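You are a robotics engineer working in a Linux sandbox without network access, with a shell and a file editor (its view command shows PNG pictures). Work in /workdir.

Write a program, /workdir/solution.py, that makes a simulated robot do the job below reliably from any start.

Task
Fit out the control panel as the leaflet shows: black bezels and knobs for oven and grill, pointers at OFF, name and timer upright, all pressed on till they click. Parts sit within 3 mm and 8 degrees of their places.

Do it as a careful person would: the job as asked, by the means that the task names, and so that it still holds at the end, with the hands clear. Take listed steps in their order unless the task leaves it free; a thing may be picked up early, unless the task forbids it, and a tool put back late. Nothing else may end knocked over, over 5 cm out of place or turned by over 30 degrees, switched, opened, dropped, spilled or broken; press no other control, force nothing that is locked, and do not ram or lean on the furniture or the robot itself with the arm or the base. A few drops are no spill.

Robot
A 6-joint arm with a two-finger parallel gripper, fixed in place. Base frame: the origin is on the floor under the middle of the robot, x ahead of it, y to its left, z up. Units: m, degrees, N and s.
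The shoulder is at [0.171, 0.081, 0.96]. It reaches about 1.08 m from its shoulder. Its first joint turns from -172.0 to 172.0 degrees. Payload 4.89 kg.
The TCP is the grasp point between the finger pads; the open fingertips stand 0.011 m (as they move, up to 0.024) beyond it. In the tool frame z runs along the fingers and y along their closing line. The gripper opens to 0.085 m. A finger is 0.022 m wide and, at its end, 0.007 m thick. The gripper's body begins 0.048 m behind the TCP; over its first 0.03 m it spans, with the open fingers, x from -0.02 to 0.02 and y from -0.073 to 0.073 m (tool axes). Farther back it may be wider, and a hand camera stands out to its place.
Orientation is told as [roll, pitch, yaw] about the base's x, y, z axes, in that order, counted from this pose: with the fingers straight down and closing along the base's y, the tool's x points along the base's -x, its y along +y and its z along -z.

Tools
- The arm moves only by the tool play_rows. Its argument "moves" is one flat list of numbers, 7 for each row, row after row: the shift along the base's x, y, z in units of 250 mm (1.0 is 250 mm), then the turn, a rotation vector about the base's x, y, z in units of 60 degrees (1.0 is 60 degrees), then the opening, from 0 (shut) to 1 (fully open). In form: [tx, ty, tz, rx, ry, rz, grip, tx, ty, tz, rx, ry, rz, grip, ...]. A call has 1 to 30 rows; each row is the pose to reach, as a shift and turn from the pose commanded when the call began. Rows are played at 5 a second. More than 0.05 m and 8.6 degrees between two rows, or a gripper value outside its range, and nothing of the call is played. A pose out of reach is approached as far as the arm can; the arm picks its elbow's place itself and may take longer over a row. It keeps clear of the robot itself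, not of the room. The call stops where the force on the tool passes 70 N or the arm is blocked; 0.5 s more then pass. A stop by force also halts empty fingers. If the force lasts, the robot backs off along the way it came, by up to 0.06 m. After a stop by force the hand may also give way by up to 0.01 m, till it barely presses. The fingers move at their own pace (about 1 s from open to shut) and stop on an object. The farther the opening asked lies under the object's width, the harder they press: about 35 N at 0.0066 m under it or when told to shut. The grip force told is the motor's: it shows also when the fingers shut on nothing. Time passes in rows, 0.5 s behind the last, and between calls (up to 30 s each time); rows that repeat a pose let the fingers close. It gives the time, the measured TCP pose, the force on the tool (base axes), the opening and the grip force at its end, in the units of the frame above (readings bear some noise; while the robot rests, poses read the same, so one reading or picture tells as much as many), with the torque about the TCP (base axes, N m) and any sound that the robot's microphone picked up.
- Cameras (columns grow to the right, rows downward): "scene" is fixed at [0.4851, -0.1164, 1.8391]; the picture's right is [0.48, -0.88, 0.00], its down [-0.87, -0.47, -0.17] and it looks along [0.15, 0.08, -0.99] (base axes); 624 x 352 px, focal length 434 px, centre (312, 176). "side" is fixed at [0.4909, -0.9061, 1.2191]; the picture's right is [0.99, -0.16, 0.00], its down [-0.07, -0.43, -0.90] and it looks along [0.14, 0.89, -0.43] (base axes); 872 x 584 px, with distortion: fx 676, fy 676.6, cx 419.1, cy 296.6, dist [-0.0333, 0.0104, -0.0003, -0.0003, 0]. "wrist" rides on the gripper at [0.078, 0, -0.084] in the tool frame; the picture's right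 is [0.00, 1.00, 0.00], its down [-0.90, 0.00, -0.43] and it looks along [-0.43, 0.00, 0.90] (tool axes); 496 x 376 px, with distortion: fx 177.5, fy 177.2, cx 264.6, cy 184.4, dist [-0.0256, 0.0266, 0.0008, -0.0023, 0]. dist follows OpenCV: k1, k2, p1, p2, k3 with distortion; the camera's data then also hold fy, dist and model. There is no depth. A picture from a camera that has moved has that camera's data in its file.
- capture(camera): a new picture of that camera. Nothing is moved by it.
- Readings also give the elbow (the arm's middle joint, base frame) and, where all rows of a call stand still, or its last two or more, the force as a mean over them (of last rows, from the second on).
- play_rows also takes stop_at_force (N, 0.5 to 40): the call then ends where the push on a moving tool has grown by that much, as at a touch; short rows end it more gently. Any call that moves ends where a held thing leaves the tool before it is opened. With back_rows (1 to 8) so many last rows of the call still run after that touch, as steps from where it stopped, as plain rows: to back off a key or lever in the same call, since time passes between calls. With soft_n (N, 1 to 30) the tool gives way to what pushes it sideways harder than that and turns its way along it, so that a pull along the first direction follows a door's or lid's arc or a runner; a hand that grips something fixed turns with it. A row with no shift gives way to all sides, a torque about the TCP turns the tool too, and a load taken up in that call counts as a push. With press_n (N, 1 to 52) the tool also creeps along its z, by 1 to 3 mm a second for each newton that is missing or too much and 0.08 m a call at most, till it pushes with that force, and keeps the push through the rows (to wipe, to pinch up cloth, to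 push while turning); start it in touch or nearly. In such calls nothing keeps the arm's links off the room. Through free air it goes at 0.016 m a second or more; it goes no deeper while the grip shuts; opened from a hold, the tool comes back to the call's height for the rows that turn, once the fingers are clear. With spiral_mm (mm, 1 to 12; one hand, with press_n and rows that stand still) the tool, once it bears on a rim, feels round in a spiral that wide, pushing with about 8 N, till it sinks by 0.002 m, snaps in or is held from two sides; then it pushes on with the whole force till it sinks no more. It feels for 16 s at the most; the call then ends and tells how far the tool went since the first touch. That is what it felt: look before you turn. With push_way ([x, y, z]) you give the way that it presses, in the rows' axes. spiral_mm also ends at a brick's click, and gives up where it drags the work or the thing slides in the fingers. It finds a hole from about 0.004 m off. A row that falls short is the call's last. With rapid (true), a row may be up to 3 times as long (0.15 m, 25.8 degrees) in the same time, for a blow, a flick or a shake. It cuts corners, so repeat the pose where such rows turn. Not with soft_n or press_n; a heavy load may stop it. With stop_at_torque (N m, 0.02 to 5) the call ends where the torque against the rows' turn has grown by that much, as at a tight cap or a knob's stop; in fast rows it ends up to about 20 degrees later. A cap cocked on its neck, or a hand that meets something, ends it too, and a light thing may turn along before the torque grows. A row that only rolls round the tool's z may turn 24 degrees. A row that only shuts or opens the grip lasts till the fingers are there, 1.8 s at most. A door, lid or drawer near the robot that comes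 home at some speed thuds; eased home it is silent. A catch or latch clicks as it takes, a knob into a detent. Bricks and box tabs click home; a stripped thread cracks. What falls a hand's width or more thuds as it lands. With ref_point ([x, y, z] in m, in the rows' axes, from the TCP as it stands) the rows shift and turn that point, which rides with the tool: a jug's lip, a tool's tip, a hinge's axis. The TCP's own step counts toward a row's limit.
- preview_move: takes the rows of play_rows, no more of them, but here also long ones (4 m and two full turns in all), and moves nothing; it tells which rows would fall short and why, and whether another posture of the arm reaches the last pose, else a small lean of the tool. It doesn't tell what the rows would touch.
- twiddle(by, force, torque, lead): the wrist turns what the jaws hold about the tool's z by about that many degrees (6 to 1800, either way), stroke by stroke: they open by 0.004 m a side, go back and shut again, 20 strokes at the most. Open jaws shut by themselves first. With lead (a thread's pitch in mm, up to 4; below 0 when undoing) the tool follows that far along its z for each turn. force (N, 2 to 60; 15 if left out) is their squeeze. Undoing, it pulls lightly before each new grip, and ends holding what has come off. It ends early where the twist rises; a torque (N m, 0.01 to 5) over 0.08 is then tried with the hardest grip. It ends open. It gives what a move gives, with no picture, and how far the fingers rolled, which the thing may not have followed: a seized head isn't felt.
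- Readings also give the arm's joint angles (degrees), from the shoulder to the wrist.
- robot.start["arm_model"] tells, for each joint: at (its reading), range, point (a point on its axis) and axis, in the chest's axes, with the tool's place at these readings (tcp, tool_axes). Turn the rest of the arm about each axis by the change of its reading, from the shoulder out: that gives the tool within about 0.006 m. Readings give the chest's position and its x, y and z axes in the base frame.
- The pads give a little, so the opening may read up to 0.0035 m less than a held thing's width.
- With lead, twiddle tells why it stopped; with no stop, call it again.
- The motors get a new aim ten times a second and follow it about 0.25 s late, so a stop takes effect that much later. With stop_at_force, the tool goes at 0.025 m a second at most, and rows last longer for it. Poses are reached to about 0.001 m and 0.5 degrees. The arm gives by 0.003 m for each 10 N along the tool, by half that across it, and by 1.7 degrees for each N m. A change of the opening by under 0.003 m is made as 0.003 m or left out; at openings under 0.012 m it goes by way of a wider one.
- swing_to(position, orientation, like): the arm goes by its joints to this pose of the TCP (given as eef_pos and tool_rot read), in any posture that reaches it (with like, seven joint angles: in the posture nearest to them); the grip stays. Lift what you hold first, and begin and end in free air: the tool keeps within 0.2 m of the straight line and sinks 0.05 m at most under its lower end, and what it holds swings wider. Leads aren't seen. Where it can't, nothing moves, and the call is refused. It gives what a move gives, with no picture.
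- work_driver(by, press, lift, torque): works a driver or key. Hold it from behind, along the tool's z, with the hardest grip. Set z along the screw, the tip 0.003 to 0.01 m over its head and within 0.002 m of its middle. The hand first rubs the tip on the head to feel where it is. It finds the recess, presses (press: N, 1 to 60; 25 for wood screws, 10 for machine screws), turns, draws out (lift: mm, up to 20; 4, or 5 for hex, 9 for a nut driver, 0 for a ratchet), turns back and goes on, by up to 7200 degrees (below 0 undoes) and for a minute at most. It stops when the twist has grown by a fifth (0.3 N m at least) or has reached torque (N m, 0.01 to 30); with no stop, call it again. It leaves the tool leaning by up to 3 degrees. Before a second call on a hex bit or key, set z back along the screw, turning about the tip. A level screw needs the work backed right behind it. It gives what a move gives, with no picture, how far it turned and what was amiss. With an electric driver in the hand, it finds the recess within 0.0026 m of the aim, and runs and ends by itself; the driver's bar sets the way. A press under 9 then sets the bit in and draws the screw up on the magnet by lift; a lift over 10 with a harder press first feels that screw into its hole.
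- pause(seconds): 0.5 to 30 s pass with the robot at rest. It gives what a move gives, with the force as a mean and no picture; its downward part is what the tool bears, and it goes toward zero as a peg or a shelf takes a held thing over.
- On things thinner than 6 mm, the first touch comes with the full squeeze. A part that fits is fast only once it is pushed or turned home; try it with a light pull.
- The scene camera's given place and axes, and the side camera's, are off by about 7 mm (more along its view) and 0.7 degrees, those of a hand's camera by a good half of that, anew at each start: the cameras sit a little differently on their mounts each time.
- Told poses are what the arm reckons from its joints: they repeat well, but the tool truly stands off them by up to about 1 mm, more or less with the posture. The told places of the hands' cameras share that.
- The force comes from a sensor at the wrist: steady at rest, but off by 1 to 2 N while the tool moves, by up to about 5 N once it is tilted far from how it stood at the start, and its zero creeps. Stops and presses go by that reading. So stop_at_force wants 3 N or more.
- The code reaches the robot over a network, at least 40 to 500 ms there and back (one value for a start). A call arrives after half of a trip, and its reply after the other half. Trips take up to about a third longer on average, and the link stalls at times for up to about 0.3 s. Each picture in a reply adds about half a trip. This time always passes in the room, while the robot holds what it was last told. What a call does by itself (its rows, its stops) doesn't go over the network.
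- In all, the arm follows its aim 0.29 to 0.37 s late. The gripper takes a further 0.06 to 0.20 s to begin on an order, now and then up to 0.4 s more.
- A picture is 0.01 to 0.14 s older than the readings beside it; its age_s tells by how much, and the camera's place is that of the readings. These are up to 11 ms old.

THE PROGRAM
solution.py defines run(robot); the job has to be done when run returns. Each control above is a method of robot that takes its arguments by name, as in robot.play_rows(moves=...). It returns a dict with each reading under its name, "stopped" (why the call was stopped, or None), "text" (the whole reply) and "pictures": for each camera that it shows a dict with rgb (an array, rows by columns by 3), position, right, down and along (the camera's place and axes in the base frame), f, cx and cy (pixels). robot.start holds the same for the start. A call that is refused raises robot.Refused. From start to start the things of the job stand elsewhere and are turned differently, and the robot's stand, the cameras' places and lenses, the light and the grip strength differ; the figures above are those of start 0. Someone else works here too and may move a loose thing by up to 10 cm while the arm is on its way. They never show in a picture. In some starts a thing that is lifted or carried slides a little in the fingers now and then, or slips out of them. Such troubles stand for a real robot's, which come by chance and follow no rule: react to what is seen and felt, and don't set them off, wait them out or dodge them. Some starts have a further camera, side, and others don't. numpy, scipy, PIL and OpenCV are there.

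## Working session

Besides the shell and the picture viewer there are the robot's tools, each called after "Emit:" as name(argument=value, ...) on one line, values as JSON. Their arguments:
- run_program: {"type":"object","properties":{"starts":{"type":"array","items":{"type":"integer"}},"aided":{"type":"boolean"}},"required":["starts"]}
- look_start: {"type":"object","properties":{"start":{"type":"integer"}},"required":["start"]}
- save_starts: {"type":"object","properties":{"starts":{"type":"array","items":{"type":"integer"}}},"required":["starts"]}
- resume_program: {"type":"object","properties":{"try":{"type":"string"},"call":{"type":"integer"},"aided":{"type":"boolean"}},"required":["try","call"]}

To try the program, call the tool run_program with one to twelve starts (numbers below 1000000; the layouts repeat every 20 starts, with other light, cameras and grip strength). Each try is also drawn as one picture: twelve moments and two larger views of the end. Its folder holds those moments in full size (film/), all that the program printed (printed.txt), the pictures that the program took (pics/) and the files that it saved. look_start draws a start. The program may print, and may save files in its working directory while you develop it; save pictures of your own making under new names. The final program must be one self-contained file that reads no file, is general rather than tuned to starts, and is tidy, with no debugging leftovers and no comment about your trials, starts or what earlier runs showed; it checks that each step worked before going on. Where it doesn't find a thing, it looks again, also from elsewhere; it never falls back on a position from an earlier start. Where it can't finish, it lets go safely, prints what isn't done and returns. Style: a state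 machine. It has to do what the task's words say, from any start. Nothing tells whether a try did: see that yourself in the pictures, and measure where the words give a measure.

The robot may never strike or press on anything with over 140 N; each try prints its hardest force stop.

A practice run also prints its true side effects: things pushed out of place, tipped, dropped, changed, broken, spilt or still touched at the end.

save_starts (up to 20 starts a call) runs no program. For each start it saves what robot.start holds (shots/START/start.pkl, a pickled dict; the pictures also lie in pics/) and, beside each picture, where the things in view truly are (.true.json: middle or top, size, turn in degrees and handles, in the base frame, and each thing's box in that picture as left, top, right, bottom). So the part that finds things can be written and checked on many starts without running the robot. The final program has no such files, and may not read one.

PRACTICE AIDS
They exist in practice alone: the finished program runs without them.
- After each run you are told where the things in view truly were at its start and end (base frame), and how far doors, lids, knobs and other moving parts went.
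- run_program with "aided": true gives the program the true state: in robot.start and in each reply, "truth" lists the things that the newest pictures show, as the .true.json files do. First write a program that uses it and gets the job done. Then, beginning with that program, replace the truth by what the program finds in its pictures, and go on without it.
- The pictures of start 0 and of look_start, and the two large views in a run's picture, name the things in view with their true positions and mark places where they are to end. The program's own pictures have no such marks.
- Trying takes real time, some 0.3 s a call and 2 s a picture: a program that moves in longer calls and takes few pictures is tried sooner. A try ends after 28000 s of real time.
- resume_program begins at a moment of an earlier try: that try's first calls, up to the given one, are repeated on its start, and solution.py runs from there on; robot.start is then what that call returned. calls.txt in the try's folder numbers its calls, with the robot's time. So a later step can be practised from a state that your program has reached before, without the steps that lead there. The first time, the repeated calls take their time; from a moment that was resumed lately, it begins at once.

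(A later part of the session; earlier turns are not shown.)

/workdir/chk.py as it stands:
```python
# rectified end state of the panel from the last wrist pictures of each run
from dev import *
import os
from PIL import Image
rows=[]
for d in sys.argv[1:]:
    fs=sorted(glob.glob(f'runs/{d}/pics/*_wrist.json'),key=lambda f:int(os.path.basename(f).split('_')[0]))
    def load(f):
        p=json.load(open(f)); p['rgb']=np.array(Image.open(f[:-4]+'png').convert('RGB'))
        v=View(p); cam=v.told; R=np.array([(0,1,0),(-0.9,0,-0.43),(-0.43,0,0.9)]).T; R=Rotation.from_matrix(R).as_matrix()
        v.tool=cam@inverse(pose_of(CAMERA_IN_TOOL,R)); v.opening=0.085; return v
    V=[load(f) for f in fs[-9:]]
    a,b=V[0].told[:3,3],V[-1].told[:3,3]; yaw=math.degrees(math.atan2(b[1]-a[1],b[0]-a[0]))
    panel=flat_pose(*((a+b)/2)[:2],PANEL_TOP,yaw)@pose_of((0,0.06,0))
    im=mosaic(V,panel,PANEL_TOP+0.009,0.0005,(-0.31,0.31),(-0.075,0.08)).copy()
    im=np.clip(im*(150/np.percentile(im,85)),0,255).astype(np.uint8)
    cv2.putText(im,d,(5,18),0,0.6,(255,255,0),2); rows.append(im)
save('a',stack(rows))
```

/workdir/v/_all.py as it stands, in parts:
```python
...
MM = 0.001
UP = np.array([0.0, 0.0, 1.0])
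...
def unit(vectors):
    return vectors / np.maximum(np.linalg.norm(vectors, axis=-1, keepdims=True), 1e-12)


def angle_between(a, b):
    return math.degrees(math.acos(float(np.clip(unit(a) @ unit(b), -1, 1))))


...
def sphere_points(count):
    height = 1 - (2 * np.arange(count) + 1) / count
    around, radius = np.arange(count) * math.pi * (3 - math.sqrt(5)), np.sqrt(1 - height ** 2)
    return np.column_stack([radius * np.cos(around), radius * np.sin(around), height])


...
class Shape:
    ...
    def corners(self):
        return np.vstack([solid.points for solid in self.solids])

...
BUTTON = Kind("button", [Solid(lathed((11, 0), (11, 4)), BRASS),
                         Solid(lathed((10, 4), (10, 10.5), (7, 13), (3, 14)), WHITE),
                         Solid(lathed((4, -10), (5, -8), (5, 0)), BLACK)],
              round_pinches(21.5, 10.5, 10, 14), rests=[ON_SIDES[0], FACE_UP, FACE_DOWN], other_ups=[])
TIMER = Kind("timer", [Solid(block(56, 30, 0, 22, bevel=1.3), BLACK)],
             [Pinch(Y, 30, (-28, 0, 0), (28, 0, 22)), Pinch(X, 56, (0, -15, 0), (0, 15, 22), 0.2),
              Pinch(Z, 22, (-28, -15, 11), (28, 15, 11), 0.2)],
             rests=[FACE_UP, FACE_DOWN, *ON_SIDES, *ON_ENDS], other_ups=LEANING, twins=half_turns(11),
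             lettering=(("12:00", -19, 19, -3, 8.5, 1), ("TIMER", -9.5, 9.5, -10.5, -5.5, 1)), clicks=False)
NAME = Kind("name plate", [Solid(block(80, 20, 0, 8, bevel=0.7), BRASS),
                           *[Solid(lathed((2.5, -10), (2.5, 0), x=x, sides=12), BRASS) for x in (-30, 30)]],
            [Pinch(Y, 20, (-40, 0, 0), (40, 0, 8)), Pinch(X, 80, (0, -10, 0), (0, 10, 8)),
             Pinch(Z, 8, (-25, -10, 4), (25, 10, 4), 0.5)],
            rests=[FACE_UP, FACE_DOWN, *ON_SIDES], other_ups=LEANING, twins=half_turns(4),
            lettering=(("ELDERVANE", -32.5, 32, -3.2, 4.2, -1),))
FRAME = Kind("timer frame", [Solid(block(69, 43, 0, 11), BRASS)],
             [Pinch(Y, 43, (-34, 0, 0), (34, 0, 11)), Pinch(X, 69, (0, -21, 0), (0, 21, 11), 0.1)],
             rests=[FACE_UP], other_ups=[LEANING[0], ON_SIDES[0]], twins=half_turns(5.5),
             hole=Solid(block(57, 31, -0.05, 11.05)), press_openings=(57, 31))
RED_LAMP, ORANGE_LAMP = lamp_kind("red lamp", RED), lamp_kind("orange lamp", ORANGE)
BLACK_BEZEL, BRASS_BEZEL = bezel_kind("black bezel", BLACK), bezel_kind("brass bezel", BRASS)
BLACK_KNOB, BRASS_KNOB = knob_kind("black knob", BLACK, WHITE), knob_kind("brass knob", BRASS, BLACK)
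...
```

View /workdir/runs/012_start76/film.png

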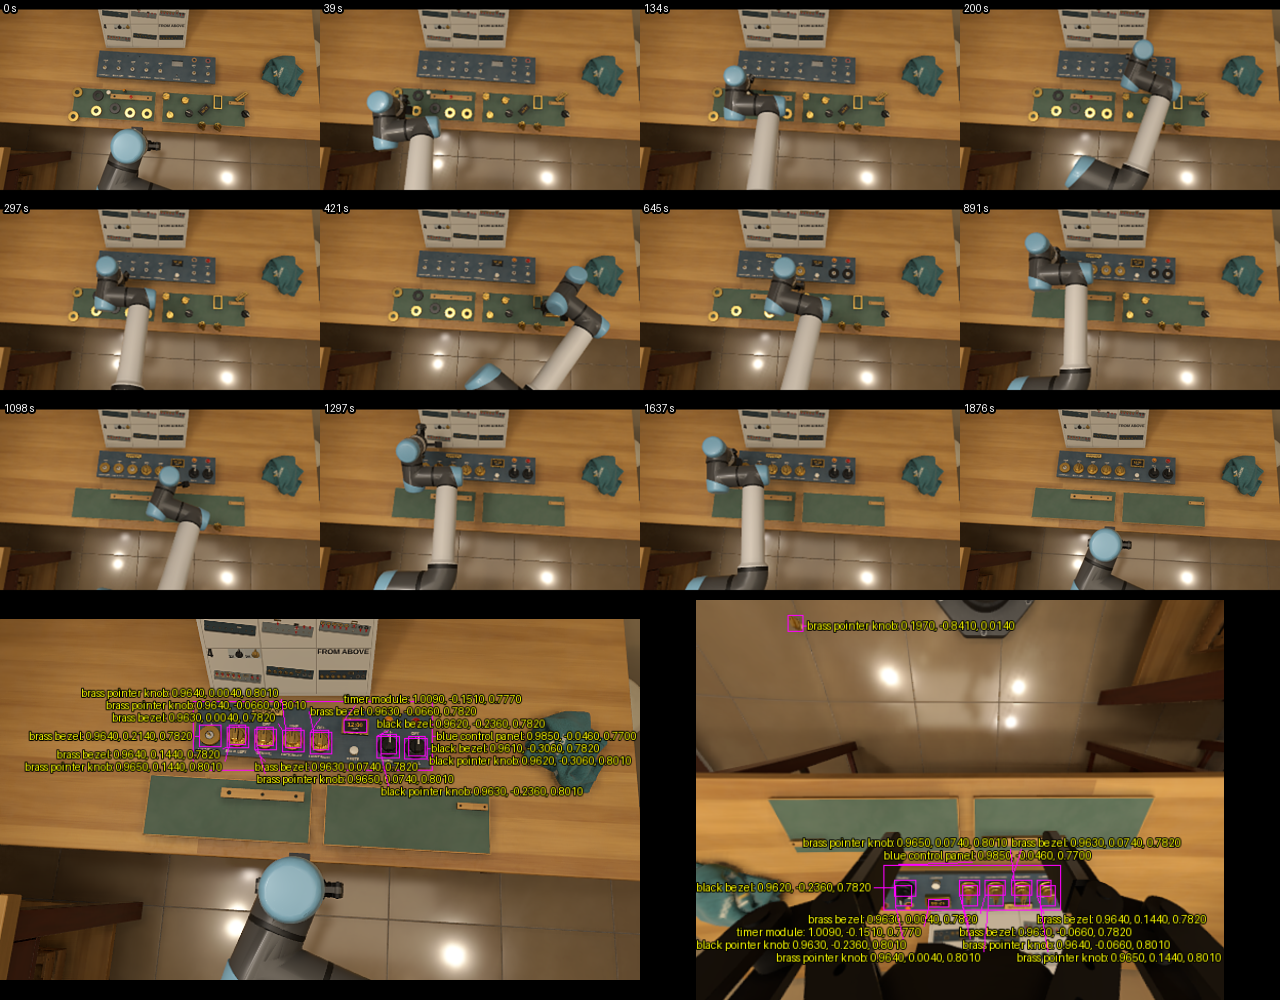

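```bash
cd /workdir; cat dev.py; cat t26.py; cat src/50_closeup.py src/55_search.py
```

```text
import glob, pickle, json, sys, time
import numpy as np, cv2
_src=''.join(open(f).read() for f in sorted(glob.glob('/workdir/src/[0-9]*.py')))
open('/workdir/v/_all.py','w').write(_src)
exec(compile(_src,'/workdir/v/_all.py','exec'))
def truth(s): return json.load(open(f'/workdir/shots/{s%20}/pics/000_scene.true.json'))['things']
def survey(s):
    d=glob.glob(f'/workdir/runs/00[78]_start{20+s}')[0]
    panel,out=pickle.load(open(d+'/out.pkl','rb'))
    mount=np.eye(4)
    views=[View(p,t,o,mount) for tag,p,t,o in out]
    for v,o in zip(views,out): v.tag=o[0]
    return panel,views,mount
def save(name,rgb): cv2.imwrite(f'/workdir/v/{name}.png',np.ascontiguousarray(rgb[...,::-1]))
def calibrated(s):
    panel,views,mount=survey(s)
    p,m=pickle.load(open('/workdir/v/cal.pkl','rb'))[s]
    mount[:]=m
    return p,views,mount
def mosaic(views,panel,z,step=0.0006,u=(-0.52,0.56),v=(-0.36,0.1),power=8):
    c=panel@pose_of(((u[0]+u[1])/2,(v[0]+v[1])/2,z-PANEL_TOP))
    g=plane_grid(c,(u[1]-u[0])/2,(v[1]-v[0])/2,step)
    best=np.zeros(g.shape[:2]); img=np.zeros(g.shape,np.uint8)
    for vw in views:
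        col,seen=vw.sample(g)
        w=(-unit(g-vw.camera[:3,3])[...,2])*seen
        m=w>best; img[m]=col[m]; best[m]=w[m]
    return img[::-1]
def draw(cu,items,zoom=3):
    im=cv2.resize(np.clip(cu.colours,0,255).astype(np.uint8),None,fx=zoom,fy=zoom,interpolation=cv2.INTER_CUBIC)
    for shape,pose in items:
        a=shape.seen_from(pose,cu.eyes); pts=shape.aspects[0][a]@pose[:3,:3].T+pose[:3,3]
        px,_,ok=cu.locate(cu.matrices,pts)
        for p in px[ok]:
            x,y=np.round((p+0.5)*zoom-0.5).astype(int); im[max(y,0):y+1+(zoom>2),max(x,0):x+1+(zoom>2)]=(0,255,255)
    return np.hstack(np.split(im,len(cu.eyes)))
def stack(rows):
    w=max(r.shape[1] for r in rows)
    return np.vstack([np.pad(r,((0,0),(0,w-r.shape[1]),(0,0))) for r in rows])
def fixtures(s,p):
    tr=pickle.load(open('/workdir/v/trays.pkl','rb'))[s]
    return [(TABLE,pose_of((min(tr[0][0,3],tr[1][0,3])-0.115,p[1,3],TABLE_TOP))),(PANEL,p),(LEFT_TRAY,tr[0]),(RIGHT_TRAY,tr[1]),(LEAFLET,p)]
COUNT={k:1 for k in KINDS}; COUNT.update({BLACK_BEZEL:2,BLACK_KNOB:2,BRASS_BEZEL:5,BRASS_KNOB:5})
BYNAME={k.name:k for k in KINDS}
def load_parts(s): return [Part(BYNAME[n],*r) for n,*r in pickle.load(open(f'/workdir/v/parts{s}.pkl','rb'))]
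def gallery(items,nv=3,zoom=3,radius=None,cols=3,name='a'):
    cells=[]; cache={}
    for s,q in items:
        if s not in cache:
            p,views,m=calibrated(s); cache={s:(p,views[1:],fixtures(s,p))}
        p,views,fx=cache[s]
        cu=Closeup(best_views(views,q.middle,fx,nv),q.middle,radius or q.kind.radius*1.5,fx,None)
        im=draw(cu,[(q.kind,q.pose)],zoom).copy(); im=np.pad(im,((0,0),(0,cu.size*zoom*nv-im.shape[1]+4),(0,0)))
        cv2.putText(im,f'{s} {q.kind.name} c{q.colour:.2f} e{q.edges:.2f} t{angle_between(q.pose[:3,2],UP):.0f} z{(q.middle[2]-.74)*1000:.1f} {"L"*q.level}{"?"*(not q.legible)}',(2,12),0,0.42,(255,255,255)); cells.append(im)
    while len(cells)%cols: cells.append(0*cells[0])
    save(name,np.vstack([np.hstack(cells[i:i+cols]) for i in range(0,len(cells),cols)]))
def load_bench(d):
    o=pickle.load(open(d+'/bench.pkl','rb')); b=Bench(); b.panel,b.mount,b.felt=o['panel'],o['mount'],o['felt']
    b.trays=list(zip((LEFT_TRAY,RIGHT_TRAY),o['trays']))
    if 'views' not in o:
        o['views']=[]; f=open(d+'/views.pkl','rb')
        while f.peek(1): o['views'].append(pickle.load(f))
    for w in o['views']:
        v=View.__new__(View); v.__dict__.update(w); v.cover=None; v.mount=b.mount; b.views.append(v)
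    return b
def dev_note(*a): pass
from dev import *
rng=np.random.default_rng(int(sys.argv[1])); cal=pickle.load(open('/workdir/v/cal.pkl','rb'))
def inside(things,pts):
    for sh,po in things:
        if sh is TABLE: continue
        loc=apply(inverse(po),pts)
        for so in sh.solids[:3]:
            if ((loc@so.planes[:,:3].T+so.planes[:,3]).max(1)<-0.0003).any(): return True
    return False
def feasible(t,q):
    k=q.kind
    st=Station(t,k,k.pinches,variants(k,q.pose))
    if np.isfinite(st.costs).any(): return 'n'
    p=plan_rescue(t,q); return str(int(p.reach_in*1000)) if p else '-'
for s in map(int,sys.argv[2:]):
    p=cal[s][0]; fx=fixtures(s,p); parts=[q for q in load_parts(s) if q.kind not in (RED_LAMP,ORANGE_LAMP,BUTTON)]
    things=fx+shapes_of(parts); t=Terrain(p,things); res=''
    while len(res)<25:
        k=[RED_LAMP,RED_LAMP,BUTTON][rng.integers(3)]; up=unit(np.array(k.rests[rng.integers(len(k.rests))],float))
        if up[2]==1: continue
        u=rng.uniform(-0.32,0.32); v=rng.uniform(-0.14,-0.065); yaw=rng.uniform(0,360)
        pose=shifted(k.resting(turn(UP,yaw)@frame_along(up).T)[0],apply(p,(u,v,TABLE_TOP-PANEL_TOP)))
        pts=apply(pose,k.edge_points[0])
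        if inside(things,pts): continue
        d=[a for a in ((1,0,0),(-1,0,0)) if inside(things,pts+0.003*np.array(a))]
        if not d: continue
        r=feasible(t,Part(k,pose)); res+=r
        if r=='-': print('   none',s,k.name,up.round(2),round(u*1000),round(v*1000),'axis',(p[:3,:3].T@pose[:3,2]).round(2),d)
    print(s,res,flush=True)


# ---------------------------------------------------------------- fitting a shape to several pictures

def best_views(views, centre, fixtures, count=6):
    """The views that see a spot past the fixtures, from near by and from different sides."""
    patch = plane_grid(pose_of(centre + 5 * MM * UP), 0.015, 0.015, 0.0075)
    rays = np.array([view.camera[:3, 3] for view in views])[:, None] - patch.reshape(-1, 3)
    clear = np.array([view.sample(patch)[1].ravel() for view in views])
    for shape, pose in fixtures:
        for solid in shape.solids[:2]:
            clear &= np.isinf(shape.cast(apply(inverse(pose), patch.reshape(-1, 3)), rays @ pose[:3, :3], [solid])[0])
    directions, chosen = unit(rays.mean(1)), []
    quality = clear.mean(1) ** 2 * np.maximum(directions[:, 2] - 0.3, 0) / (rays.mean(1) ** 2).sum(1)
    floor = 0.12 * quality.max()
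    while len(chosen) < count and quality.max() > floor:
        best = quality.argmax()
        chosen.append(views[best])
        quality *= np.minimum(np.linalg.norm(directions - directions[best], axis=1) / 0.4, 1)
    return chosen


class Closeup:
    """Square pinhole pictures of one spot, cut from several views, and what known things hide in them."""

    def __init__(self, views, centre, radius, things, felt, scale=0.8 * MM):
        self.scale, self.felt = scale, felt
        self.eyes = np.array([view.camera[:3, 3] for view in views])
        self.axes = np.array([frame_along(centre - eye).T for eye in self.eyes])
        layers, matrices = [], []
        for view, eye, facing in zip(views, self.eyes, np.swapaxes(self.axes, 1, 2)):
            grid = plane_grid(pose_of(centre, facing), radius, radius, scale)
            self.size, distance = len(grid), np.linalg.norm(centre - eye)
            lens = np.array([[distance / scale, 0, self.size // 2], [0, distance / scale, self.size // 2], [0, 0, 1]])
            matrices.append(lens @ inverse(pose_of(eye, facing))[:3])
            colours, seen = view.sample(grid)
            depth, material = render(things, eye, grid - eye)
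            seen[[0, -1]] = seen[:, [0, -1]] = False
            layers.append((colours.astype(np.float32), depth * distance * seen, material))
        self.matrices = np.array(matrices)
        self.colours, self.depth, self.ground = (np.concatenate(layer) for layer in zip(*layers))
        self.shades, self.first_rows = np.sqrt(self.colours), np.arange(len(views)) * self.size

    def locate(self, matrices, points):
        """Pixels in the stacked pictures of points given per view, their flat indices, and which are in sight."""
        image = points @ np.swapaxes(matrices[..., :3], -1, -2) + matrices[..., None, :, 3]
        pixels = np.clip(image[..., :2] / image[..., 2:], 0, self.size - 1)
        pixels[..., 1] += self.first_rows[:, None]
        index = (pixels[..., 1] + 0.5).astype(np.int32) * self.size + (pixels[..., 0] + 0.5).astype(np.int32)
        return pixels, index, image[..., 2] < self.depth.take(index) + 3 * MM

    @cached_property
    def evidence(self):
        return cv2.GaussianBlur(part_evidence(self.colours, self.ground, self.felt), (0, 0), 0.7)

    @cached_property
    def grain(self):
        """Direction (as a doubled angle) and clearness of the edges that no known thing accounts for."""
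        dx, dy = (cv2.Sobel(self.shades, -1, *order, scale=1 / 8) for order in ((1, 0), (0, 1)))
        grain = np.stack([(dy * dy - dx * dx).sum(-1), -2 * (dx * dy).sum(-1)], -1)
        grain /= (dx * dx + dy * dy).sum(-1, keepdims=True) + 0.25
        known = cv2.morphologyEx(self.ground, cv2.MORPH_GRADIENT, np.ones((3, 3), np.uint8)) > 0
        grain[known] *= 0.3
        return cv2.GaussianBlur(grain, (0, 0), 0.8)

    def match(self, kind, poses, stride=1):
        """For each pose: how well the colours and the edges agree (-1 to 1), and their sum in square metres."""
        aspect = kind.seen_from(poses, self.eyes)
        matrices = self.matrices @ poses[:, None]
        edges, tangents, faces, materials = (kind.aspects[i][aspect, stride // 2::stride] for i in (0, 1, 3, 4))
        lengths, areas = kind.aspects[2][aspect], kind.aspects[5][aspect]
        _, index, faces_seen = self.locate(matrices, faces)
        colour = (self.evidence.take(index * WOOD + materials.astype(np.int32)) * faces_seen).mean(-1)
        _, index, edges_seen = self.locate(matrices, edges)
        x, y = np.moveaxis(tangents @ np.swapaxes(self.axes[:, :2] @ poses[:, None, :3, :3], -1, -2), -1, 0)
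        grain = self.grain.reshape(-1, 2)[index]
        edge = ((grain[..., 0] * (x * x - y * y) + grain[..., 1] * 2 * x * y) / (x * x + y * y + 0.02) * edges_seen).mean(-1)
        return (colour.sum(-1) / np.maximum(faces_seen.mean(-1).sum(-1), 0.2),
                edge.sum(-1) / np.maximum(edges_seen.mean(-1).sum(-1), 0.2),
                (colour * areas + 2.5 * MM * (edge - 0.1 * edges_seen.mean(-1)) * lengths).mean(-1))

    def scan(self, kind, places):
        """For each way of lying, the pose at the place where its colours fit best, and how well they do."""
        centre = places.mean(0)
        poses = shifted(kind.lying, centre)
        aspect = kind.seen_from(poses, self.eyes)
        faces, materials, areas = kind.aspects[3][aspect, ::2], kind.aspects[4][aspect, ::2], kind.aspects[5][aspect]
        index = self.locate(self.matrices @ poses[:, None], faces)[1] * WOOD + materials.astype(np.int32)
        moves = self.locate(self.matrices, np.vstack([centre, places]))[1] * WOOD
        scores = np.array([(self.evidence.take(index + move[:, None], mode="clip").mean(-1) * areas).mean(-1)
                           for move in (moves[:, 1:] - moves[:, :1]).T])
        return shifted(kind.lying, places[scores.argmax(0)]), scores.max(0)

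    def climb(self, kind, poses, rounds=5):
        """Improve each of some rough poses by a random search."""
        random = np.random.default_rng(0)
        for spread in 0.72 ** np.arange(rounds):
            steps = random.normal(size=(len(poses), 56, 6)) * spread * np.repeat([3.5 * MM, 0.25], 3)
            steps[:, 0] = 0
            trials = np.concatenate([nudged(pose, kind.middle, some) for pose, some in zip(poses, steps)])
            best = np.argsort(-self.match(kind, trials, 3)[2].reshape(len(poses), -1))[:, :5]
            poses = [nudged(pose, kind.middle, np.average(some[picks], 0, (5, 3, 2, 1, 1)))
                     for pose, some, picks in zip(poses, steps, best)]
        return poses

    def find_edges(self, shape, pose, reach):
        """For each edge sample: pixels from it to the likeliest edge in the picture, a weight, and the
        pixels it moves per shift and turn of the shape."""
        aspect = shape.seen_from(pose, self.eyes)
        points, tangents, lengths = (column[aspect] for column in shape.aspects[:3])
        points, tangents = points @ pose[:3, :3].T + pose[:3, 3], tangents @ pose[:3, :3].T
        pixels, _, in_sight = self.locate(self.matrices, points)
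        moved = np.stack([self.locate(self.matrices, points + 1e-4 * axis)[0] - pixels for axis in np.eye(3)], -1) / 1e-4
        along = unit((moved @ tangents[..., None])[..., 0])
        normal = np.stack([along[..., 1], -along[..., 0]], -1)
        per_shift = (normal[..., None, :] @ moved)[..., 0, :]
        steps = np.arange(-2 * reach - 2, 2 * reach + 2.1, 0.5)
        across = (pixels[..., None, :] + steps[:, None] * normal[..., None, :]).reshape(-1, len(steps), 2)
        profile = cv2.remap(self.shades, across.astype(np.float32), None, cv2.INTER_LINEAR)
        slope = np.linalg.norm(profile[:, 2:] - profile[:, :-2], axis=-1)
        before, peak, after = slope[:, :-2], slope[:, 1:-1], slope[:, 2:]
        offsets = steps[2:-2] + 0.25 * (after - before) / np.maximum(2 * peak - before - after, 1e-6)
        merit = (peak >= before) * (peak > after) * peak / (peak + 0.6) * np.exp(-0.5 * (offsets / reach) ** 2)
        best = merit.argmax(1)[:, None]
        offsets, peak, merit = (np.take_along_axis(a, best, 1).reshape(in_sight.shape) for a in (offsets, peak, merit))
        weights = merit * peak / (peak + 0.6) * in_sight * lengths[:, None] / (self.scale * shape.EDGE_SAMPLES)
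        arms = points - apply(pose, shape.middle)
        return offsets.ravel(), weights.ravel(), np.concatenate([per_shift, np.cross(arms, per_shift)], -1).reshape(-1, 6)

    def align(self, shape, pose, reaches=(3, 2, 2, 1.5, 1.5, 1, 1, 1), freedom=np.eye(6)):
        """Move a shape till its edges lie on those in the pictures, along the rows of `freedom` (shift, turn)."""
        damping = np.diag([1.0] * 3 + [shape.radius ** 2] * 3) * 0.3 / self.scale ** 2
        for reach in reaches:
            offsets, weights, rates = self.find_edges(shape, pose, reach)
            rates = rates @ freedom.T
            step = np.zeros(len(freedom))
            for spread in (2 * reach, reach, reach / 2):
                robust = rates.T * (weights / (1 + ((offsets - rates @ step) / spread) ** 2))
                step = np.linalg.solve(robust @ rates + freedom @ damping @ freedom.T, robust @ offsets)
            pose = nudged(pose, shape.middle, step @ freedom)
        return pose


def nudged(pose, pivot, steps):
    """A pose shifted and turned about its point `pivot` by one or many six-vectors in the base frame."""
    rotation = Rotation.from_rotvec(steps[..., 3:]).as_matrix() @ pose[:3, :3]
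    return pose_of(apply(pose, pivot) + steps[..., :3] - rotation @ pivot, rotation)


# ---------------------------------------------------------------- finding the parts

@dataclass(eq=False)
class Part:
    """A part as it was found: how well its colours and edges agree with the pictures, and what else is known."""

    kind: Kind
    pose: np.ndarray
    colour: float = 0.0
    edges: float = 0.0
    score: float = 0.0
    level: bool = False     # it lies in one of its rests
    legible: bool = True    # its lettering, if it has any, was read
    first_view: int = 0     # it has been in this place since that picture
    failures: int = 0

    @property
    def middle(self):
        return apply(self.pose, self.kind.middle)

    @property
    def convincing(self):
        clear = self.colour > 0.15 and self.edges > 0.15 + 4 * self.kind.radius and self.colour + self.edges > 0.55
        return clear and self.score > 0.25 * self.kind.radius ** 2


def shapes_of(parts):
    return [(part.kind, part.pose) for part in parts]


def fitted(closeup, kind, poses, **options):
    """The best of the parts that these poses settle into."""
    poses = np.array([closeup.align(kind, pose, **options) for pose in poses])
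    return max((Part(kind, *values) for values in zip(poses, *closeup.match(kind, poses))), key=lambda part: part.score)


def ground_heights(things, grid):
    """Heights of the things under the points of a level grid."""
    eye = (grid[0, 0] + grid[-1, -1]) / 2 + 100 * UP
    return np.maximum(eye[2] - 100 * render(things, eye, grid - eye)[0], TABLE_TOP)


def ground_under(things, point):
    """Height of the first surface met on the way down from just over a point."""
    start = point + 0.012 * UP
    return start[2] - min(shape.cast(apply(inverse(pose), start), -pose[2:3, :3])[0][0] for shape, pose in things)


def differ(kind, a, b):
    """About how far the points of a part lie apart between two poses, leaving aside turns that don't show."""
    points = kind.corners if kind.twins else kind.middle + np.outer((-1, 1), UP) * kind.radius
    return min(np.linalg.norm(apply(a @ twin, points) - apply(b, points), axis=1).max()
               for twin in kind.twins or [np.eye(4)])


def spun_level(pose):
    """A round part's pose turned about its own axis so that its x is level and its y points upward."""
    x = np.cross(UP, pose[:3, 2])
    x = unit(x) if np.linalg.norm(x) > 1e-6 else pose[:3, 0]
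    return pose_of(pose[:3, 3], np.column_stack([x, np.cross(pose[:3, 2], x), pose[:3, 2]]))


def settled(closeup, part, fixtures):
    """The part in one of its rests on the ground under it, if the pictures bear that out."""
    kind, ground = part.kind, ground_under(fixtures, part.middle)
    rotation = (part.pose if kind.twins else spun_level(part.pose))[:3, :3]
    poses = []
    for up in unit(np.array(sorted({*kind.rests, FACE_UP, FACE_DOWN}), float)):
        tilt = angle_between(rotation @ up, UP)
        if tilt < 45:
            poses += kind.resting(turn(np.cross(rotation @ up, UP), tilt) @ rotation)
    poses = [shifted(pose, (*part.middle[:2], ground)) for pose in poses]
    poses = [pose for pose in poses if abs(apply(pose, kind.middle)[2] - part.middle[2]) < 4 * MM]
    level = fitted(closeup, kind, poses, freedom=np.eye(6)[[0, 1, 5]]) if poses else None
    if level and level.score > 0.88 * part.score and level.edges > 0.88 * part.edges:
        return replace(level, level=True, legible=part.legible)
    return part


@cache
def face_pattern(kind, step):
    """The lettering of a part as a picture whose rows run along its y."""
    half = (kind.corners.max(0)[:2] - 3.5 * MM) / step
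    pattern = np.zeros(2 * np.round(half[::-1]).astype(int) + 1, np.float32)
    for text, left, right, bottom, top, shade in kind.lettering:
        drawn = cv2.putText(np.zeros((120, 900), np.uint8), text, (10, 90), cv2.FONT_HERSHEY_SIMPLEX, 2.5, 255, 8)
        x, y, width, height = cv2.boundingRect(drawn)
        (x0, y0), (x1, y1) = np.round(np.array([(left, bottom), (right, top)]) * MM / step + half + 0.5).astype(int)
        letters = cv2.resize(drawn[y:y + height, x:x + width][::-1], (x1 - x0, y1 - y0), interpolation=cv2.INTER_AREA)
        pattern[y0:y1, x0:x1] = shade * np.float32(letters)
    return cv2.GaussianBlur(pattern, (0, 0), 0.7 * MM / step)


def lettering_match(views, kind, pose, step=0.4 * MM):
    """How well the face of a part in this pose shows its lettering, or None where no view sees that face."""
    pattern = face_pattern(kind, step)
    face = pose @ pose_of((0, 0, kind.corners[:, 2].max()))
    grid = plane_grid(face, *(np.array(pattern.shape[::-1]) // 2 + 4) * step, step)
    matches, weights = [], []
    for view in views:
        ray = view.camera[:3, 3] - face[:3, 3]
        colours, seen = view.sample(grid)
        if seen.mean() > 0.95 and unit(ray) @ face[:3, 2] > 0.25:
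            matches.append(cv2.matchTemplate(np.float32(colours[..., :2]).sum(-1), pattern, cv2.TM_CCOEFF_NORMED).max())
            weights.append(unit(ray) @ face[:3, 2] / (ray @ ray))
    return np.average(matches, weights=weights) if matches else None


def read_lettering(views, part):
    """The part turned the way its lettering shows; a face that can't be seen counts for more than a blank one."""
    kind = part.kind
    poses = [part.pose @ twin for twin in kind.twins]
    matches = [lettering_match(views, kind, pose) for pose in poses]
    second, best = np.argsort([0.27 if match is None else match for match in matches])[-2:]
    legible = (matches[best] or 0) > max(0.4, (matches[second] or 0) + 0.08)
    return replace(part, pose=poses[best], legible=legible)


def identify(views, spot, kinds, fixtures, others, felt, guess=None):
    """The part that best accounts for what shows at a spot, or None."""
    views = best_views(views, spot, fixtures)
    if len(views) < 3:
        return None
    closeup = Closeup(views, spot, 0.085, fixtures + shapes_of(others), felt)
    rough = []
    for kind in kinds:
        step, reach = max(3 * MM, kind.radius / 6), kind.radius * 0.8 + 6 * MM
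        grid = plane_grid(pose_of(spot), reach, reach, step)
        near = np.linalg.norm(grid - spot, axis=-1) < reach + MM
        heights = ground_heights(fixtures, grid)
        usual, lowest = cv2.blur(heights, (3, 3)), cv2.erode(heights, np.ones((5, 5), np.uint8))
        places = [np.column_stack([grid[some][:, :2], level[some]])
                  for level, some in ((usual, near), (lowest, near & (lowest < usual - 0.008)))]
        poses, scores = closeup.scan(kind, np.vstack(places))
        seeds = []
        for pose in poses[np.argsort(-closeup.match(kind, poses)[2])]:
            if len(seeds) < 8 and all(differ(kind, pose, seed) > 0.6 * kind.radius for seed in seeds):
                seeds.append(pose)
        rough.append((scores.max(), kind, seeds))
    enough = 0.45 * max(score for score, _, _ in rough)
    parts = [fitted(closeup, kind, closeup.climb(kind, seeds)) for score, kind, seeds in rough if score > max(enough, 0)]
    if guess:
        parts.append(fitted(closeup, guess.kind, [guess.pose]))
    part = max((part for part in parts if part.convincing), key=lambda part: part.score, default=None)
    if part and part.kind.lettering:
        part = read_lettering(views, part)
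        part = replace(fitted(closeup, part.kind, [part.pose]), legible=part.legible)
    return part and settled(closeup, part, fixtures)


def unexplained(views, grid, things, felt):
    """Evidence for each material of the parts at the points of a grid, from the views that look down on them."""
    total, count = np.zeros(grid.shape[:2] + (WOOD,), np.float32), np.full(grid.shape[:2] + (1,), 1e-6, np.float32)
    for view in views:
        rays = grid - view.camera[:3, 3]
        colours, seen = view.sample(grid)
        weights = np.maximum(-unit(rays)[..., 2] - 0.6, 0) ** 3 * seen
        some = weights > 0
        if some.any():
            ground = render(things, view.camera[:3, 3], rays)[1]
            total[some] += part_evidence(np.float32(colours[some]), ground[some], felt).clip(0) * weights[some, None]
            count[..., 0] += weights
    return total / count


def find_parts(views, grid, kinds, fixtures, others, felt):
    """The parts of these kinds that show over a grid on the table, beside the fixtures and the other parts."""
    step = np.linalg.norm(grid[0, 1] - grid[0, 0])
    known = fixtures + shapes_of(others)
    evidence = np.max([unexplained(views, grid + rise * UP, known, felt) for rise in (0.012, 0.028, 0.046)], 0)
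    evidence = cv2.GaussianBlur(evidence, (0, 0), 2.5 * MM / step) - cv2.GaussianBlur(evidence, (0, 0), 20 * MM / step)
    evidence[..., [RED, ORANGE]] *= 1.5
    parts, misses = [], 0
    while evidence.max() > 0.15 and misses < 80:
        cell = np.unravel_index(evidence.argmax(), evidence.shape)[:2]
        spot, here = grid[cell].copy(), evidence[cell].copy()
        evidence[np.linalg.norm((grid - spot)[..., :2], axis=-1) < 10 * MM] = 0
        spot[2] = ground_heights(fixtures, plane_grid(pose_of(spot), 8 * MM, 8 * MM, 8 * MM)).min() + 0.012
        candidates = [kind for kind in kinds if max(here[solid.material] for solid in kind.solids) > 0.4 * here.max()]
        part = identify(views, spot, candidates, fixtures, others + parts, felt) if candidates else None
        if part and not part.level:
            part = identify(views, part.middle, kinds, fixtures, others + parts, felt, guess=part)
        if part is None:
            misses += 1
            continue
        parts.append(part)
        covered = np.uint8(ground_heights(shapes_of([part]), grid) > TABLE_TOP)
        evidence[cv2.dilate(covered, np.ones((2 * round(6 * MM / step) + 1,) * 2, np.uint8)) > 0] = 0
    return parts
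```

```bash
cd /workdir; export OMP_NUM_THREADS=1 OPENBLAS_NUM_THREADS=1; python3 chk.py 012_start49 012_start67 012_start71 && cp v/a.png v/b.png && python3 chk.py 012_start74 012_start63 012_start76; grep -n RESCUE runs/012_start49/log.txt
```

```text
63:118s cpu96 GRASP button at 105 mm along the panel pinchRESCUE cost2.1 lean15>15 open34 REST
```

View /workdir/v/b.png

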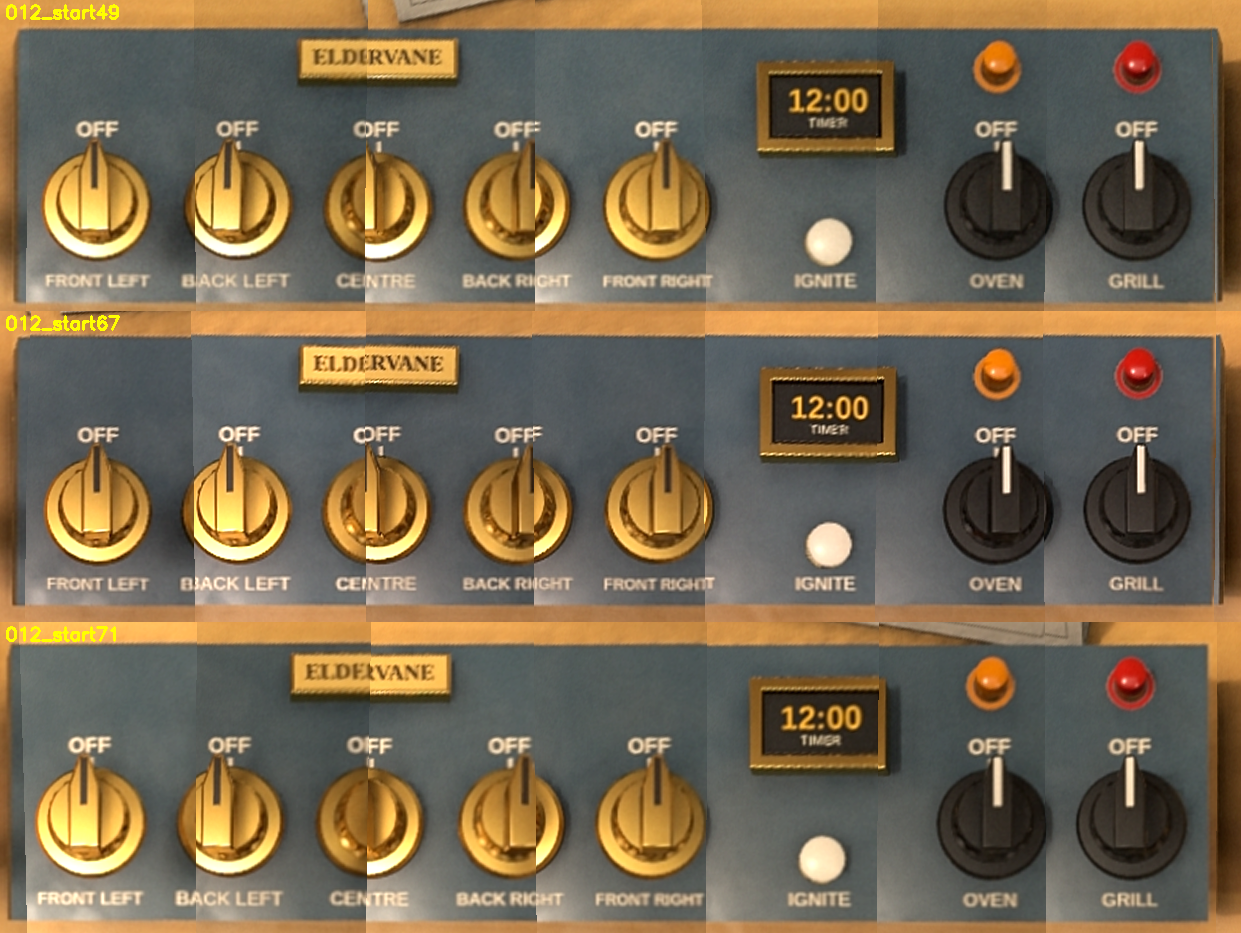

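View /workdir/v/a.png

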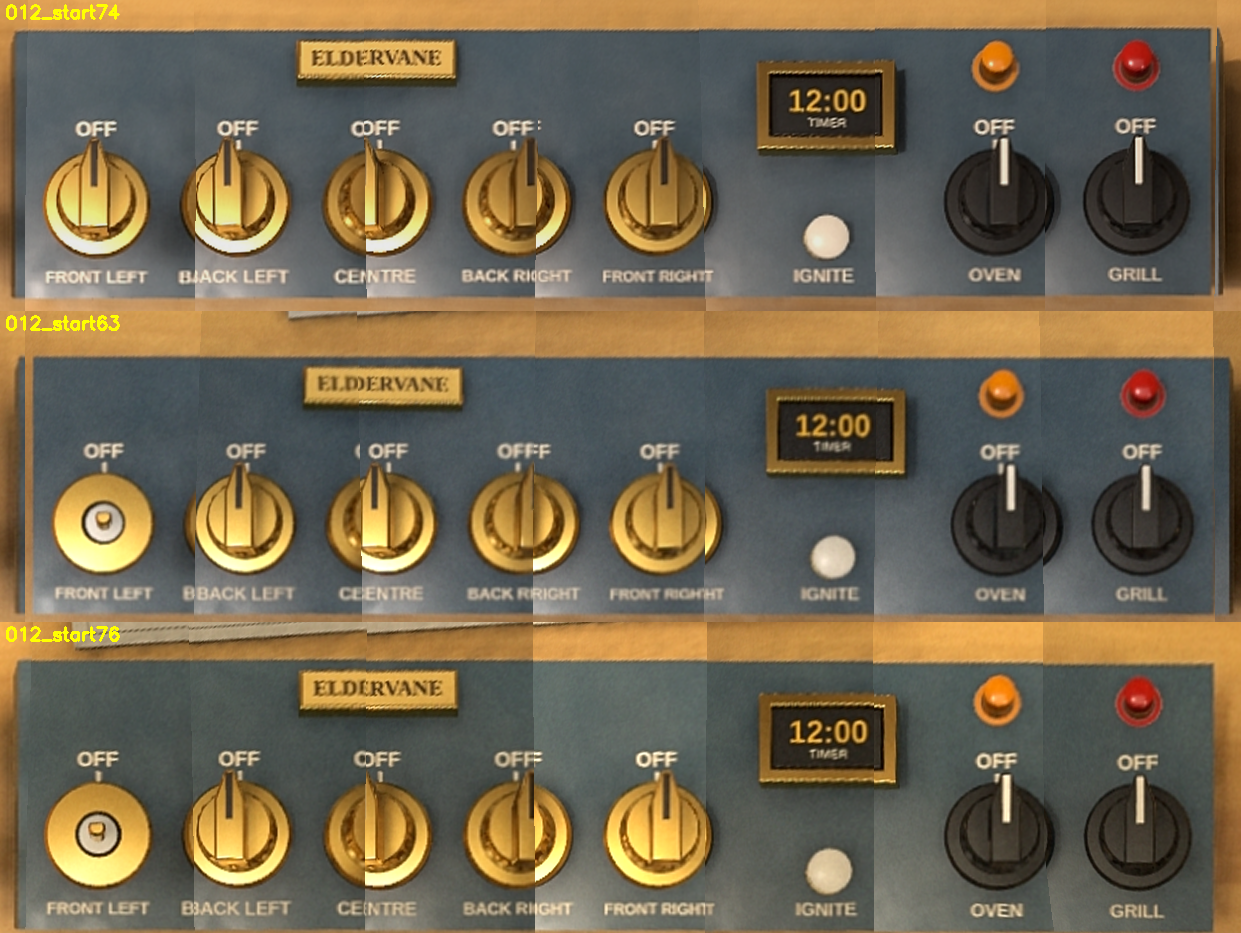

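```bash
cd /workdir; export OMP_NUM_THREADS=1 OPENBLAS_NUM_THREADS=1; cat > t31.py <<'EOF'
from dev import *
def com(k):
    lo,hi=k.corners.min(0),k.corners.max(0)
    P=lo+np.random.default_rng(0).random((200000,3))*(hi-lo)
    ins=np.zeros(len(P),bool)
    for s in k.solids: ins|=(P@s.planes[:,:3].T+s.planes[:,3]).max(1)<0
    if k.hole: ins&=~((P@k.hole.planes[:,:3].T+k.hole.planes[:,3]).max(1)<0)
    return P[ins].mean(0)
def stable(k,n=3000):
    c=com(k); C=k.corners-c; D=sphere_points(n); rng=np.random.default_rng(0)
    h=lambda d:-(d@C.T).min(-1)
    for s in 0.05*0.93**np.arange(90):
        T=unit(D[:,None]+s*rng.normal(size=(n,8,3))); H=h(T); b=H.argmin(1); T=T[np.arange(n),b]
        better=h(T)<h(D); D[better]=T[better]
    if not k.twins: D=np.column_stack([0*D[:,0],np.hypot(D[:,0],D[:,1]),D[:,2]])
    out=[]
    for d in D:
        for o in out:
            if o[0]@d>0.985: o[1]+=1; break
        else: out.append([d,1])
    return sorted([(d,c_/n) for d,c_ in out],key=lambda o:-o[1])
if __name__=='__main__':
    res={}
    for k in (BUTTON,TIMER,RED_LAMP,NAME,BRASS_BEZEL,FRAME,BRASS_KNOB):
        res[k.name]=stable(k,1500); print(k.name,(com(k)/MM).round(1))
        for d,p in res[k.name]: print('   ',d.round(2),'tilt',round(angle_between(d,UP)),round(p,3))
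    pickle.dump(res,open('v/stable.pkl','wb'))
EOF
python3 t31.py
```

```text
button [ 0.  -0.   4.4]
    [ 0.    0.99 -0.15] tilt 99 0.451
    [0.   0.82 0.57] tilt 55 0.292
    [ 0.    0.01 -1.  ] tilt 180 0.229
    [-0.  0.  1.] tilt 0 0.019
    [ 0.    0.26 -0.96] tilt 165 0.007
    [-0.    0.64 -0.77] tilt 140 0.002
timer [ 0. -0. 11.]
    [-0.  0.  1.] tilt 0 0.18
    [-0.03 -0.02 -1.  ] tilt 178 0.163
    [-0.   -1.    0.01] tilt 90 0.13
    [0. 1. 0.] tilt 90 0.117
    [ 1. -0.  0.] tilt 90 0.051
    [-1. -0. -0.] tilt 90 0.049
    [ 0.    0.26 -0.97] tilt 165 0.019
    [ 0.   -0.64 -0.77] tilt 140 0.018
    [0.   0.64 0.77] tilt 40 0.017
    [-0.27  0.   -0.96] tilt 164 0.017
    [ 0.   -0.19  0.98] tilt 11 0.017
    [-0.    0.66 -0.75] tilt 139 0.017
    [-0.    0.24  0.97] tilt 14 0.016
    [ 0.    0.95 -0.33] tilt 109 0.015
    [ 0.21 -0.   -0.98] tilt 168 0.014
    [ 0.   -0.39  0.92] tilt 23 0.013
    [-0.   -0.66  0.76] tilt 41 0.013
    [-0.   -0.46 -0.89] tilt 152 0.013
    [ 0.   -0.95 -0.31] tilt 108 0.012
    [-0.    0.98  0.18] tilt 80 0.011
    [-0.    0.91  0.41] tilt 66 0.01
    [-0.   -0.26 -0.96] tilt 165 0.01
    [ 0.   -0.8   0.59] tilt 54 0.007
    [ 0.26 -0.    0.97] tilt 15 0.007
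    [-0.21 -0.    0.98] tilt 12 0.006
    [ 0.    0.83 -0.55] tilt 124 0.006
    [ 0.    0.45 -0.89] tilt 153 0.006
    [-0.    0.42  0.91] tilt 25 0.005
    [0.   0.81 0.58] tilt 54 0.004
    [-0.   -0.91  0.41] tilt 66 0.004
    [-0.43  0.    0.9 ] tilt 26 0.004
    [ 0.47  0.   -0.88] tilt 152 0.003
    [ 0.   -0.81 -0.58] tilt 126 0.003
    [ 0.59 -0.    0.81] tilt 36 0.003
    [-0.41  0.91  0.  ] tilt 90 0.003
    [0.4  0.92 0.  ] tilt 90 0.003
    [-0.48 -0.   -0.88] tilt 151 0.003
    [-0.   -0.98  0.2 ] tilt 78 0.002
    [ 0.3  -0.96  0.  ] tilt 90 0.002
    [-0.71  0.   -0.71] tilt 135 0.002
    [-0.79 -0.    0.61] tilt 52 0.001
    [-0.62 -0.    0.78] tilt 38 0.001
    [-0.37 -0.93  0.  ] tilt 90 0.001
    [0.77 0.   0.64] tilt 50 0.001
    [0.98 0.21 0.  ] tilt 90 0.001
    [-0.97 -0.   -0.22] tilt 103 0.001
    [ 0.87 -0.   -0.49] tilt 119 0.001
red lamp [ 0.  -0.   3.4]
    [ 0.  1. -0.] tilt 90 0.625
    [-0.    0.9   0.44] tilt 64 0.209
    [-0.    0.64 -0.77] tilt 140 0.077
    [ 0.    0.3  -0.95] tilt 163 0.065
    [ 0.  0. -1.] tilt 180 0.013
    [-0.  0.  1.] tilt 0 0.011
name plate [ 0.  -0.   3.7]
    [ 0.09 -0.   -1.  ] tilt 175 0.146
    [0.   0.82 0.58] tilt 55 0.101
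    [-0.   -0.82  0.58] tilt 55 0.085
    [ 0.   -0.99  0.12] tilt 83 0.067
    [0. 1. 0.] tilt 90 0.057
    [-0.  0.  1.] tilt 0 0.046
    [ 0.04 -0.66 -0.75] tilt 139 0.03
    [-0.   -0.5   0.87] tilt 30 0.027
    [-0.    0.52  0.86] tilt 31 0.027
    [0.   0.98 0.21] tilt 78 0.027
    [ 0.08  0.8  -0.59] tilt 126 0.024
    [-0.11 -0.79 -0.6 ] tilt 127 0.023
    [ 0.07 -0.17 -0.98] tilt 169 0.022
    [ 0.12  0.6  -0.79] tilt 143 0.021
    [-0.   -0.48 -0.88] tilt 152 0.021
    [ 0.   -0.92 -0.38] tilt 113 0.02
    [ 0.   -0.64  0.77] tilt 40 0.019
    [ 0.07  0.29 -0.96] tilt 163 0.019
    [ 0.   -0.92  0.4 ] tilt 66 0.017
    [-0.14  0.9  -0.4 ] tilt 114 0.017
    [-0.14  0.38 -0.91] tilt 156 0.016
    [-0.    0.23  0.97] tilt 14 0.015
    [-0.   -0.31  0.95] tilt 18 0.014
    [-0.   -1.   -0.06] tilt 93 0.011
    [-0.11  0.98 -0.14] tilt 98 0.01
    [ 0.36  0.   -0.93] tilt 159 0.009
    [-0.1   0.76 -0.65] tilt 130 0.009
    [-0.42 -0.   -0.91] tilt 155 0.007
    [-0.    0.67  0.74] tilt 42 0.007
    [-0.2  -0.09 -0.98] tilt 167 0.007
    [0.   0.91 0.41] tilt 66 0.006
    [-1.  0. -0.] tilt 90 0.006
    [ 1. -0. -0.] tilt 90 0.005
    [0.2  0.14 0.97] tilt 14 0.004
    [-0.28 -0.05  0.96] tilt 16 0.004
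    [0.45 0.04 0.89] tilt 27 0.003
    [-0.08  0.38  0.92] tilt 23 0.003
    [-0.22 -0.3   0.93] tilt 22 0.003
    [0.35 0.23 0.91] tilt 25 0.003
    [ 0.36 -0.26  0.9 ] tilt 26 0.003
    [ 0.29 -0.04  0.96] tilt 17 0.003
    [-0.22  0.21  0.95] tilt 18 0.002
    [0.22 0.52 0.82] tilt 35 0.002
    [-0.44 -0.18  0.88] tilt 28 0.002
    [0.21 0.98 0.01] tilt 90 0.002
    [ 0.31 -0.95  0.04] tilt 88 0.002
    [-0.58  0.   -0.81] tilt 145 0.002
    [ 0.    0.96 -0.28] tilt 106 0.002
    [ 0.19 -0.34 -0.92] tilt 157 0.002
    [ 0.29  0.4  -0.87] tilt 150 0.002
    [-0.31 -0.55  0.78] tilt 39 0.001
    [0.62 0.01 0.79] tilt 38 0.001
    [-0.21 -0.98 -0.  ] tilt 90 0.001
    [ 0.16 -0.96  0.24] tilt 76 0.001
    [ 0.22 -0.97 -0.12] tilt 97 0.001
    [ 0.51 -0.   -0.86] tilt 149 0.001
    [ 0.25 -0.17 -0.95] tilt 162 0.001
    [-0.09  0.56 -0.82] tilt 146 0.001
    [-0.27  0.62  0.74] tilt 42 0.001
    [-0.19 -0.95  0.26] tilt 75 0.001
    [-0.43  0.25  0.87] tilt 30 0.001
    [-0.51  0.    0.86] tilt 31 0.001
    [-0.31  0.85  0.43] tilt 64 0.001
    [-0.23 -0.94 -0.26] tilt 105 0.001
    [-0.4   0.92  0.01] tilt 90 0.001
    [ 0.27  0.93 -0.23] tilt 103 0.001
    [ 0.37 -0.9  -0.23] tilt 103 0.001
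    [-0.27 -0.87 -0.42] tilt 115 0.001
    [ 0.39 -0.41 -0.82] tilt 145 0.001
    [-0.25 -0.54 -0.81] tilt 144 0.001
    [-0.11  0.17 -0.98] tilt 169 0.001
brass bezel [ 0.  -0.1  4.4]
    [-0.    0.15 -0.99] tilt 171 0.317
    [-0.  0.  1.] tilt 0 0.311
    [ 0.    0.34 -0.94] tilt 160 0.132
    [-0.  1. -0.] tilt 90 0.125
    [0.   0.24 0.97] tilt 14 0.093
    [-0.    0.45  0.89] tilt 27 0.013
    [ 0.    0.54 -0.84] tilt 147 0.009
timer frame [ 0.1 -0.1  5.5]
    [0. 0. 1.] tilt 0 0.221
    [ 0.    0.15 -0.99] tilt 171 0.189
    [-0.   -0.99  0.1 ] tilt 84 0.061
    [0. 1. 0.] tilt 90 0.055
    [-0.06  0.36 -0.93] tilt 159 0.031
    [ 1. -0.  0.] tilt 90 0.027
    [-1.  0. -0.] tilt 90 0.026
    [-0.   -0.28  0.96] tilt 16 0.024
    [ 0.25 -0.   -0.97] tilt 166 0.023
    [-0.   -0.19 -0.98] tilt 169 0.021
    [-0.   -0.37 -0.93] tilt 158 0.02
    [0.   0.45 0.89] tilt 27 0.019
    [ 0.   -0.58 -0.81] tilt 145 0.017
    [0.   0.23 0.97] tilt 14 0.017
    [ 0.    0.7  -0.72] tilt 136 0.016
    [-0.    0.98  0.18] tilt 80 0.015
    [-0.   -0.45  0.89] tilt 27 0.014
    [ 0.   -0.93  0.37] tilt 68 0.013
    [ 0.   -0.78 -0.62] tilt 128 0.013
    [-0.24 -0.   -0.97] tilt 166 0.013
    [-0.    0.65  0.76] tilt 40 0.011
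    [ 0.17 -0.    0.98] tilt 10 0.011
    [ 0.   -0.67  0.74] tilt 42 0.011
    [-0.45 -0.    0.89] tilt 27 0.011
    [-0.67  0.   -0.74] tilt 138 0.011
    [-0.24 -0.    0.97] tilt 14 0.009
    [-0.    0.89  0.46] tilt 62 0.007
    [ 0.71 -0.   -0.71] tilt 135 0.007
    [-0.   -0.9  -0.45] tilt 116 0.007
    [-0.48  0.   -0.88] tilt 152 0.007
    [0.41 0.   0.91] tilt 24 0.007
    [-0.    0.98 -0.2 ] tilt 101 0.007
    [ 0.    0.9  -0.43] tilt 115 0.007
    [ 0.56 -0.   -0.83] tilt 146 0.007
    [-0.32  0.15 -0.94] tilt 159 0.007
    [0.   0.78 0.63] tilt 51 0.006
    [ 0.67 -0.    0.74] tilt 42 0.006
    [-0.   -0.99 -0.12] tilt 97 0.005
    [ 0.  -0.8  0.6] tilt 53 0.004
    [-0.7  -0.    0.72] tilt 44 0.004
    [ 0.    0.54 -0.84] tilt 148 0.004
    [ 0.84 -0.    0.54] tilt 57 0.003
    [-0.92 -0.    0.39] tilt 67 0.002
    [-0.87 -0.   -0.49] tilt 119 0.002
    [ 0.    0.81 -0.58] tilt 126 0.001
    [ 0.18 -0.41  0.89] tilt 27 0.001
    [ 0.89  0.   -0.47] tilt 118 0.001
    [ 0.95  0.   -0.3 ] tilt 108 0.001
    [-0.22 -0.98 -0.01] tilt 91 0.001
    [ 0.11  0.31 -0.94] tilt 160 0.001
    [ 0.3  -0.26 -0.92] tilt 157 0.001
brass knob [ 0.   0.1 10.7]
    [-0. -0.  1.] tilt 0 0.256
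    [-0.87 -0.   -0.5 ] tilt 120 0.155
    [ 0.88 -0.   -0.47] tilt 118 0.147
    [-0.  0. -1.] tilt 180 0.065
    [ 0.    0.99 -0.12] tilt 97 0.049
    [ 0.87 -0.23 -0.44] tilt 116 0.036
    [-0.81 -0.46 -0.36] tilt 111 0.031
    [-0.86 -0.23 -0.45] tilt 116 0.023
    [ 0.86  0.22 -0.46] tilt 117 0.021
    [-0.   -0.99  0.13] tilt 82 0.017
    [ 0.26  0.96 -0.08] tilt 95 0.017
    [-0.75 -0.63 -0.21] tilt 102 0.016
    [ 0.62 -0.78 -0.1 ] tilt 95 0.016
    [ 0.84  0.43 -0.32] tilt 108 0.016
    [-0.86  0.2  -0.48] tilt 118 0.015
    [ 0.75 -0.63 -0.21] tilt 102 0.015
    [ 0.81 -0.45 -0.37] tilt 112 0.015
    [-0.85  0.42 -0.32] tilt 109 0.013
    [-0.74  0.65 -0.18] tilt 100 0.013
    [ 0.74  0.65 -0.17] tilt 100 0.013
    [-0.26  0.96 -0.08] tilt 95 0.013
    [-0.5   0.86 -0.09] tilt 95 0.009
    [-0.55 -0.84 -0.03] tilt 92 0.008
    [ 0.5   0.86 -0.09] tilt 95 0.006
    [-0.61 -0.   -0.79] tilt 142 0.005
    [ 0.74  0.   -0.67] tilt 132 0.003
    [ 0.17 -0.18  0.97] tilt 15 0.001
    [-0.37 -0.93  0.08] tilt 85 0.001
    [ 0.37 -0.93  0.08] tilt 85 0.001
    [-0.4   0.   -0.92] tilt 156 0.001
    [-0.15 -0.14  0.98] tilt 12 0.001
    [ 0.93 -0.25 -0.26] tilt 105 0.001
    [ 0.53 -0.   -0.85] tilt 148 0.001
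```

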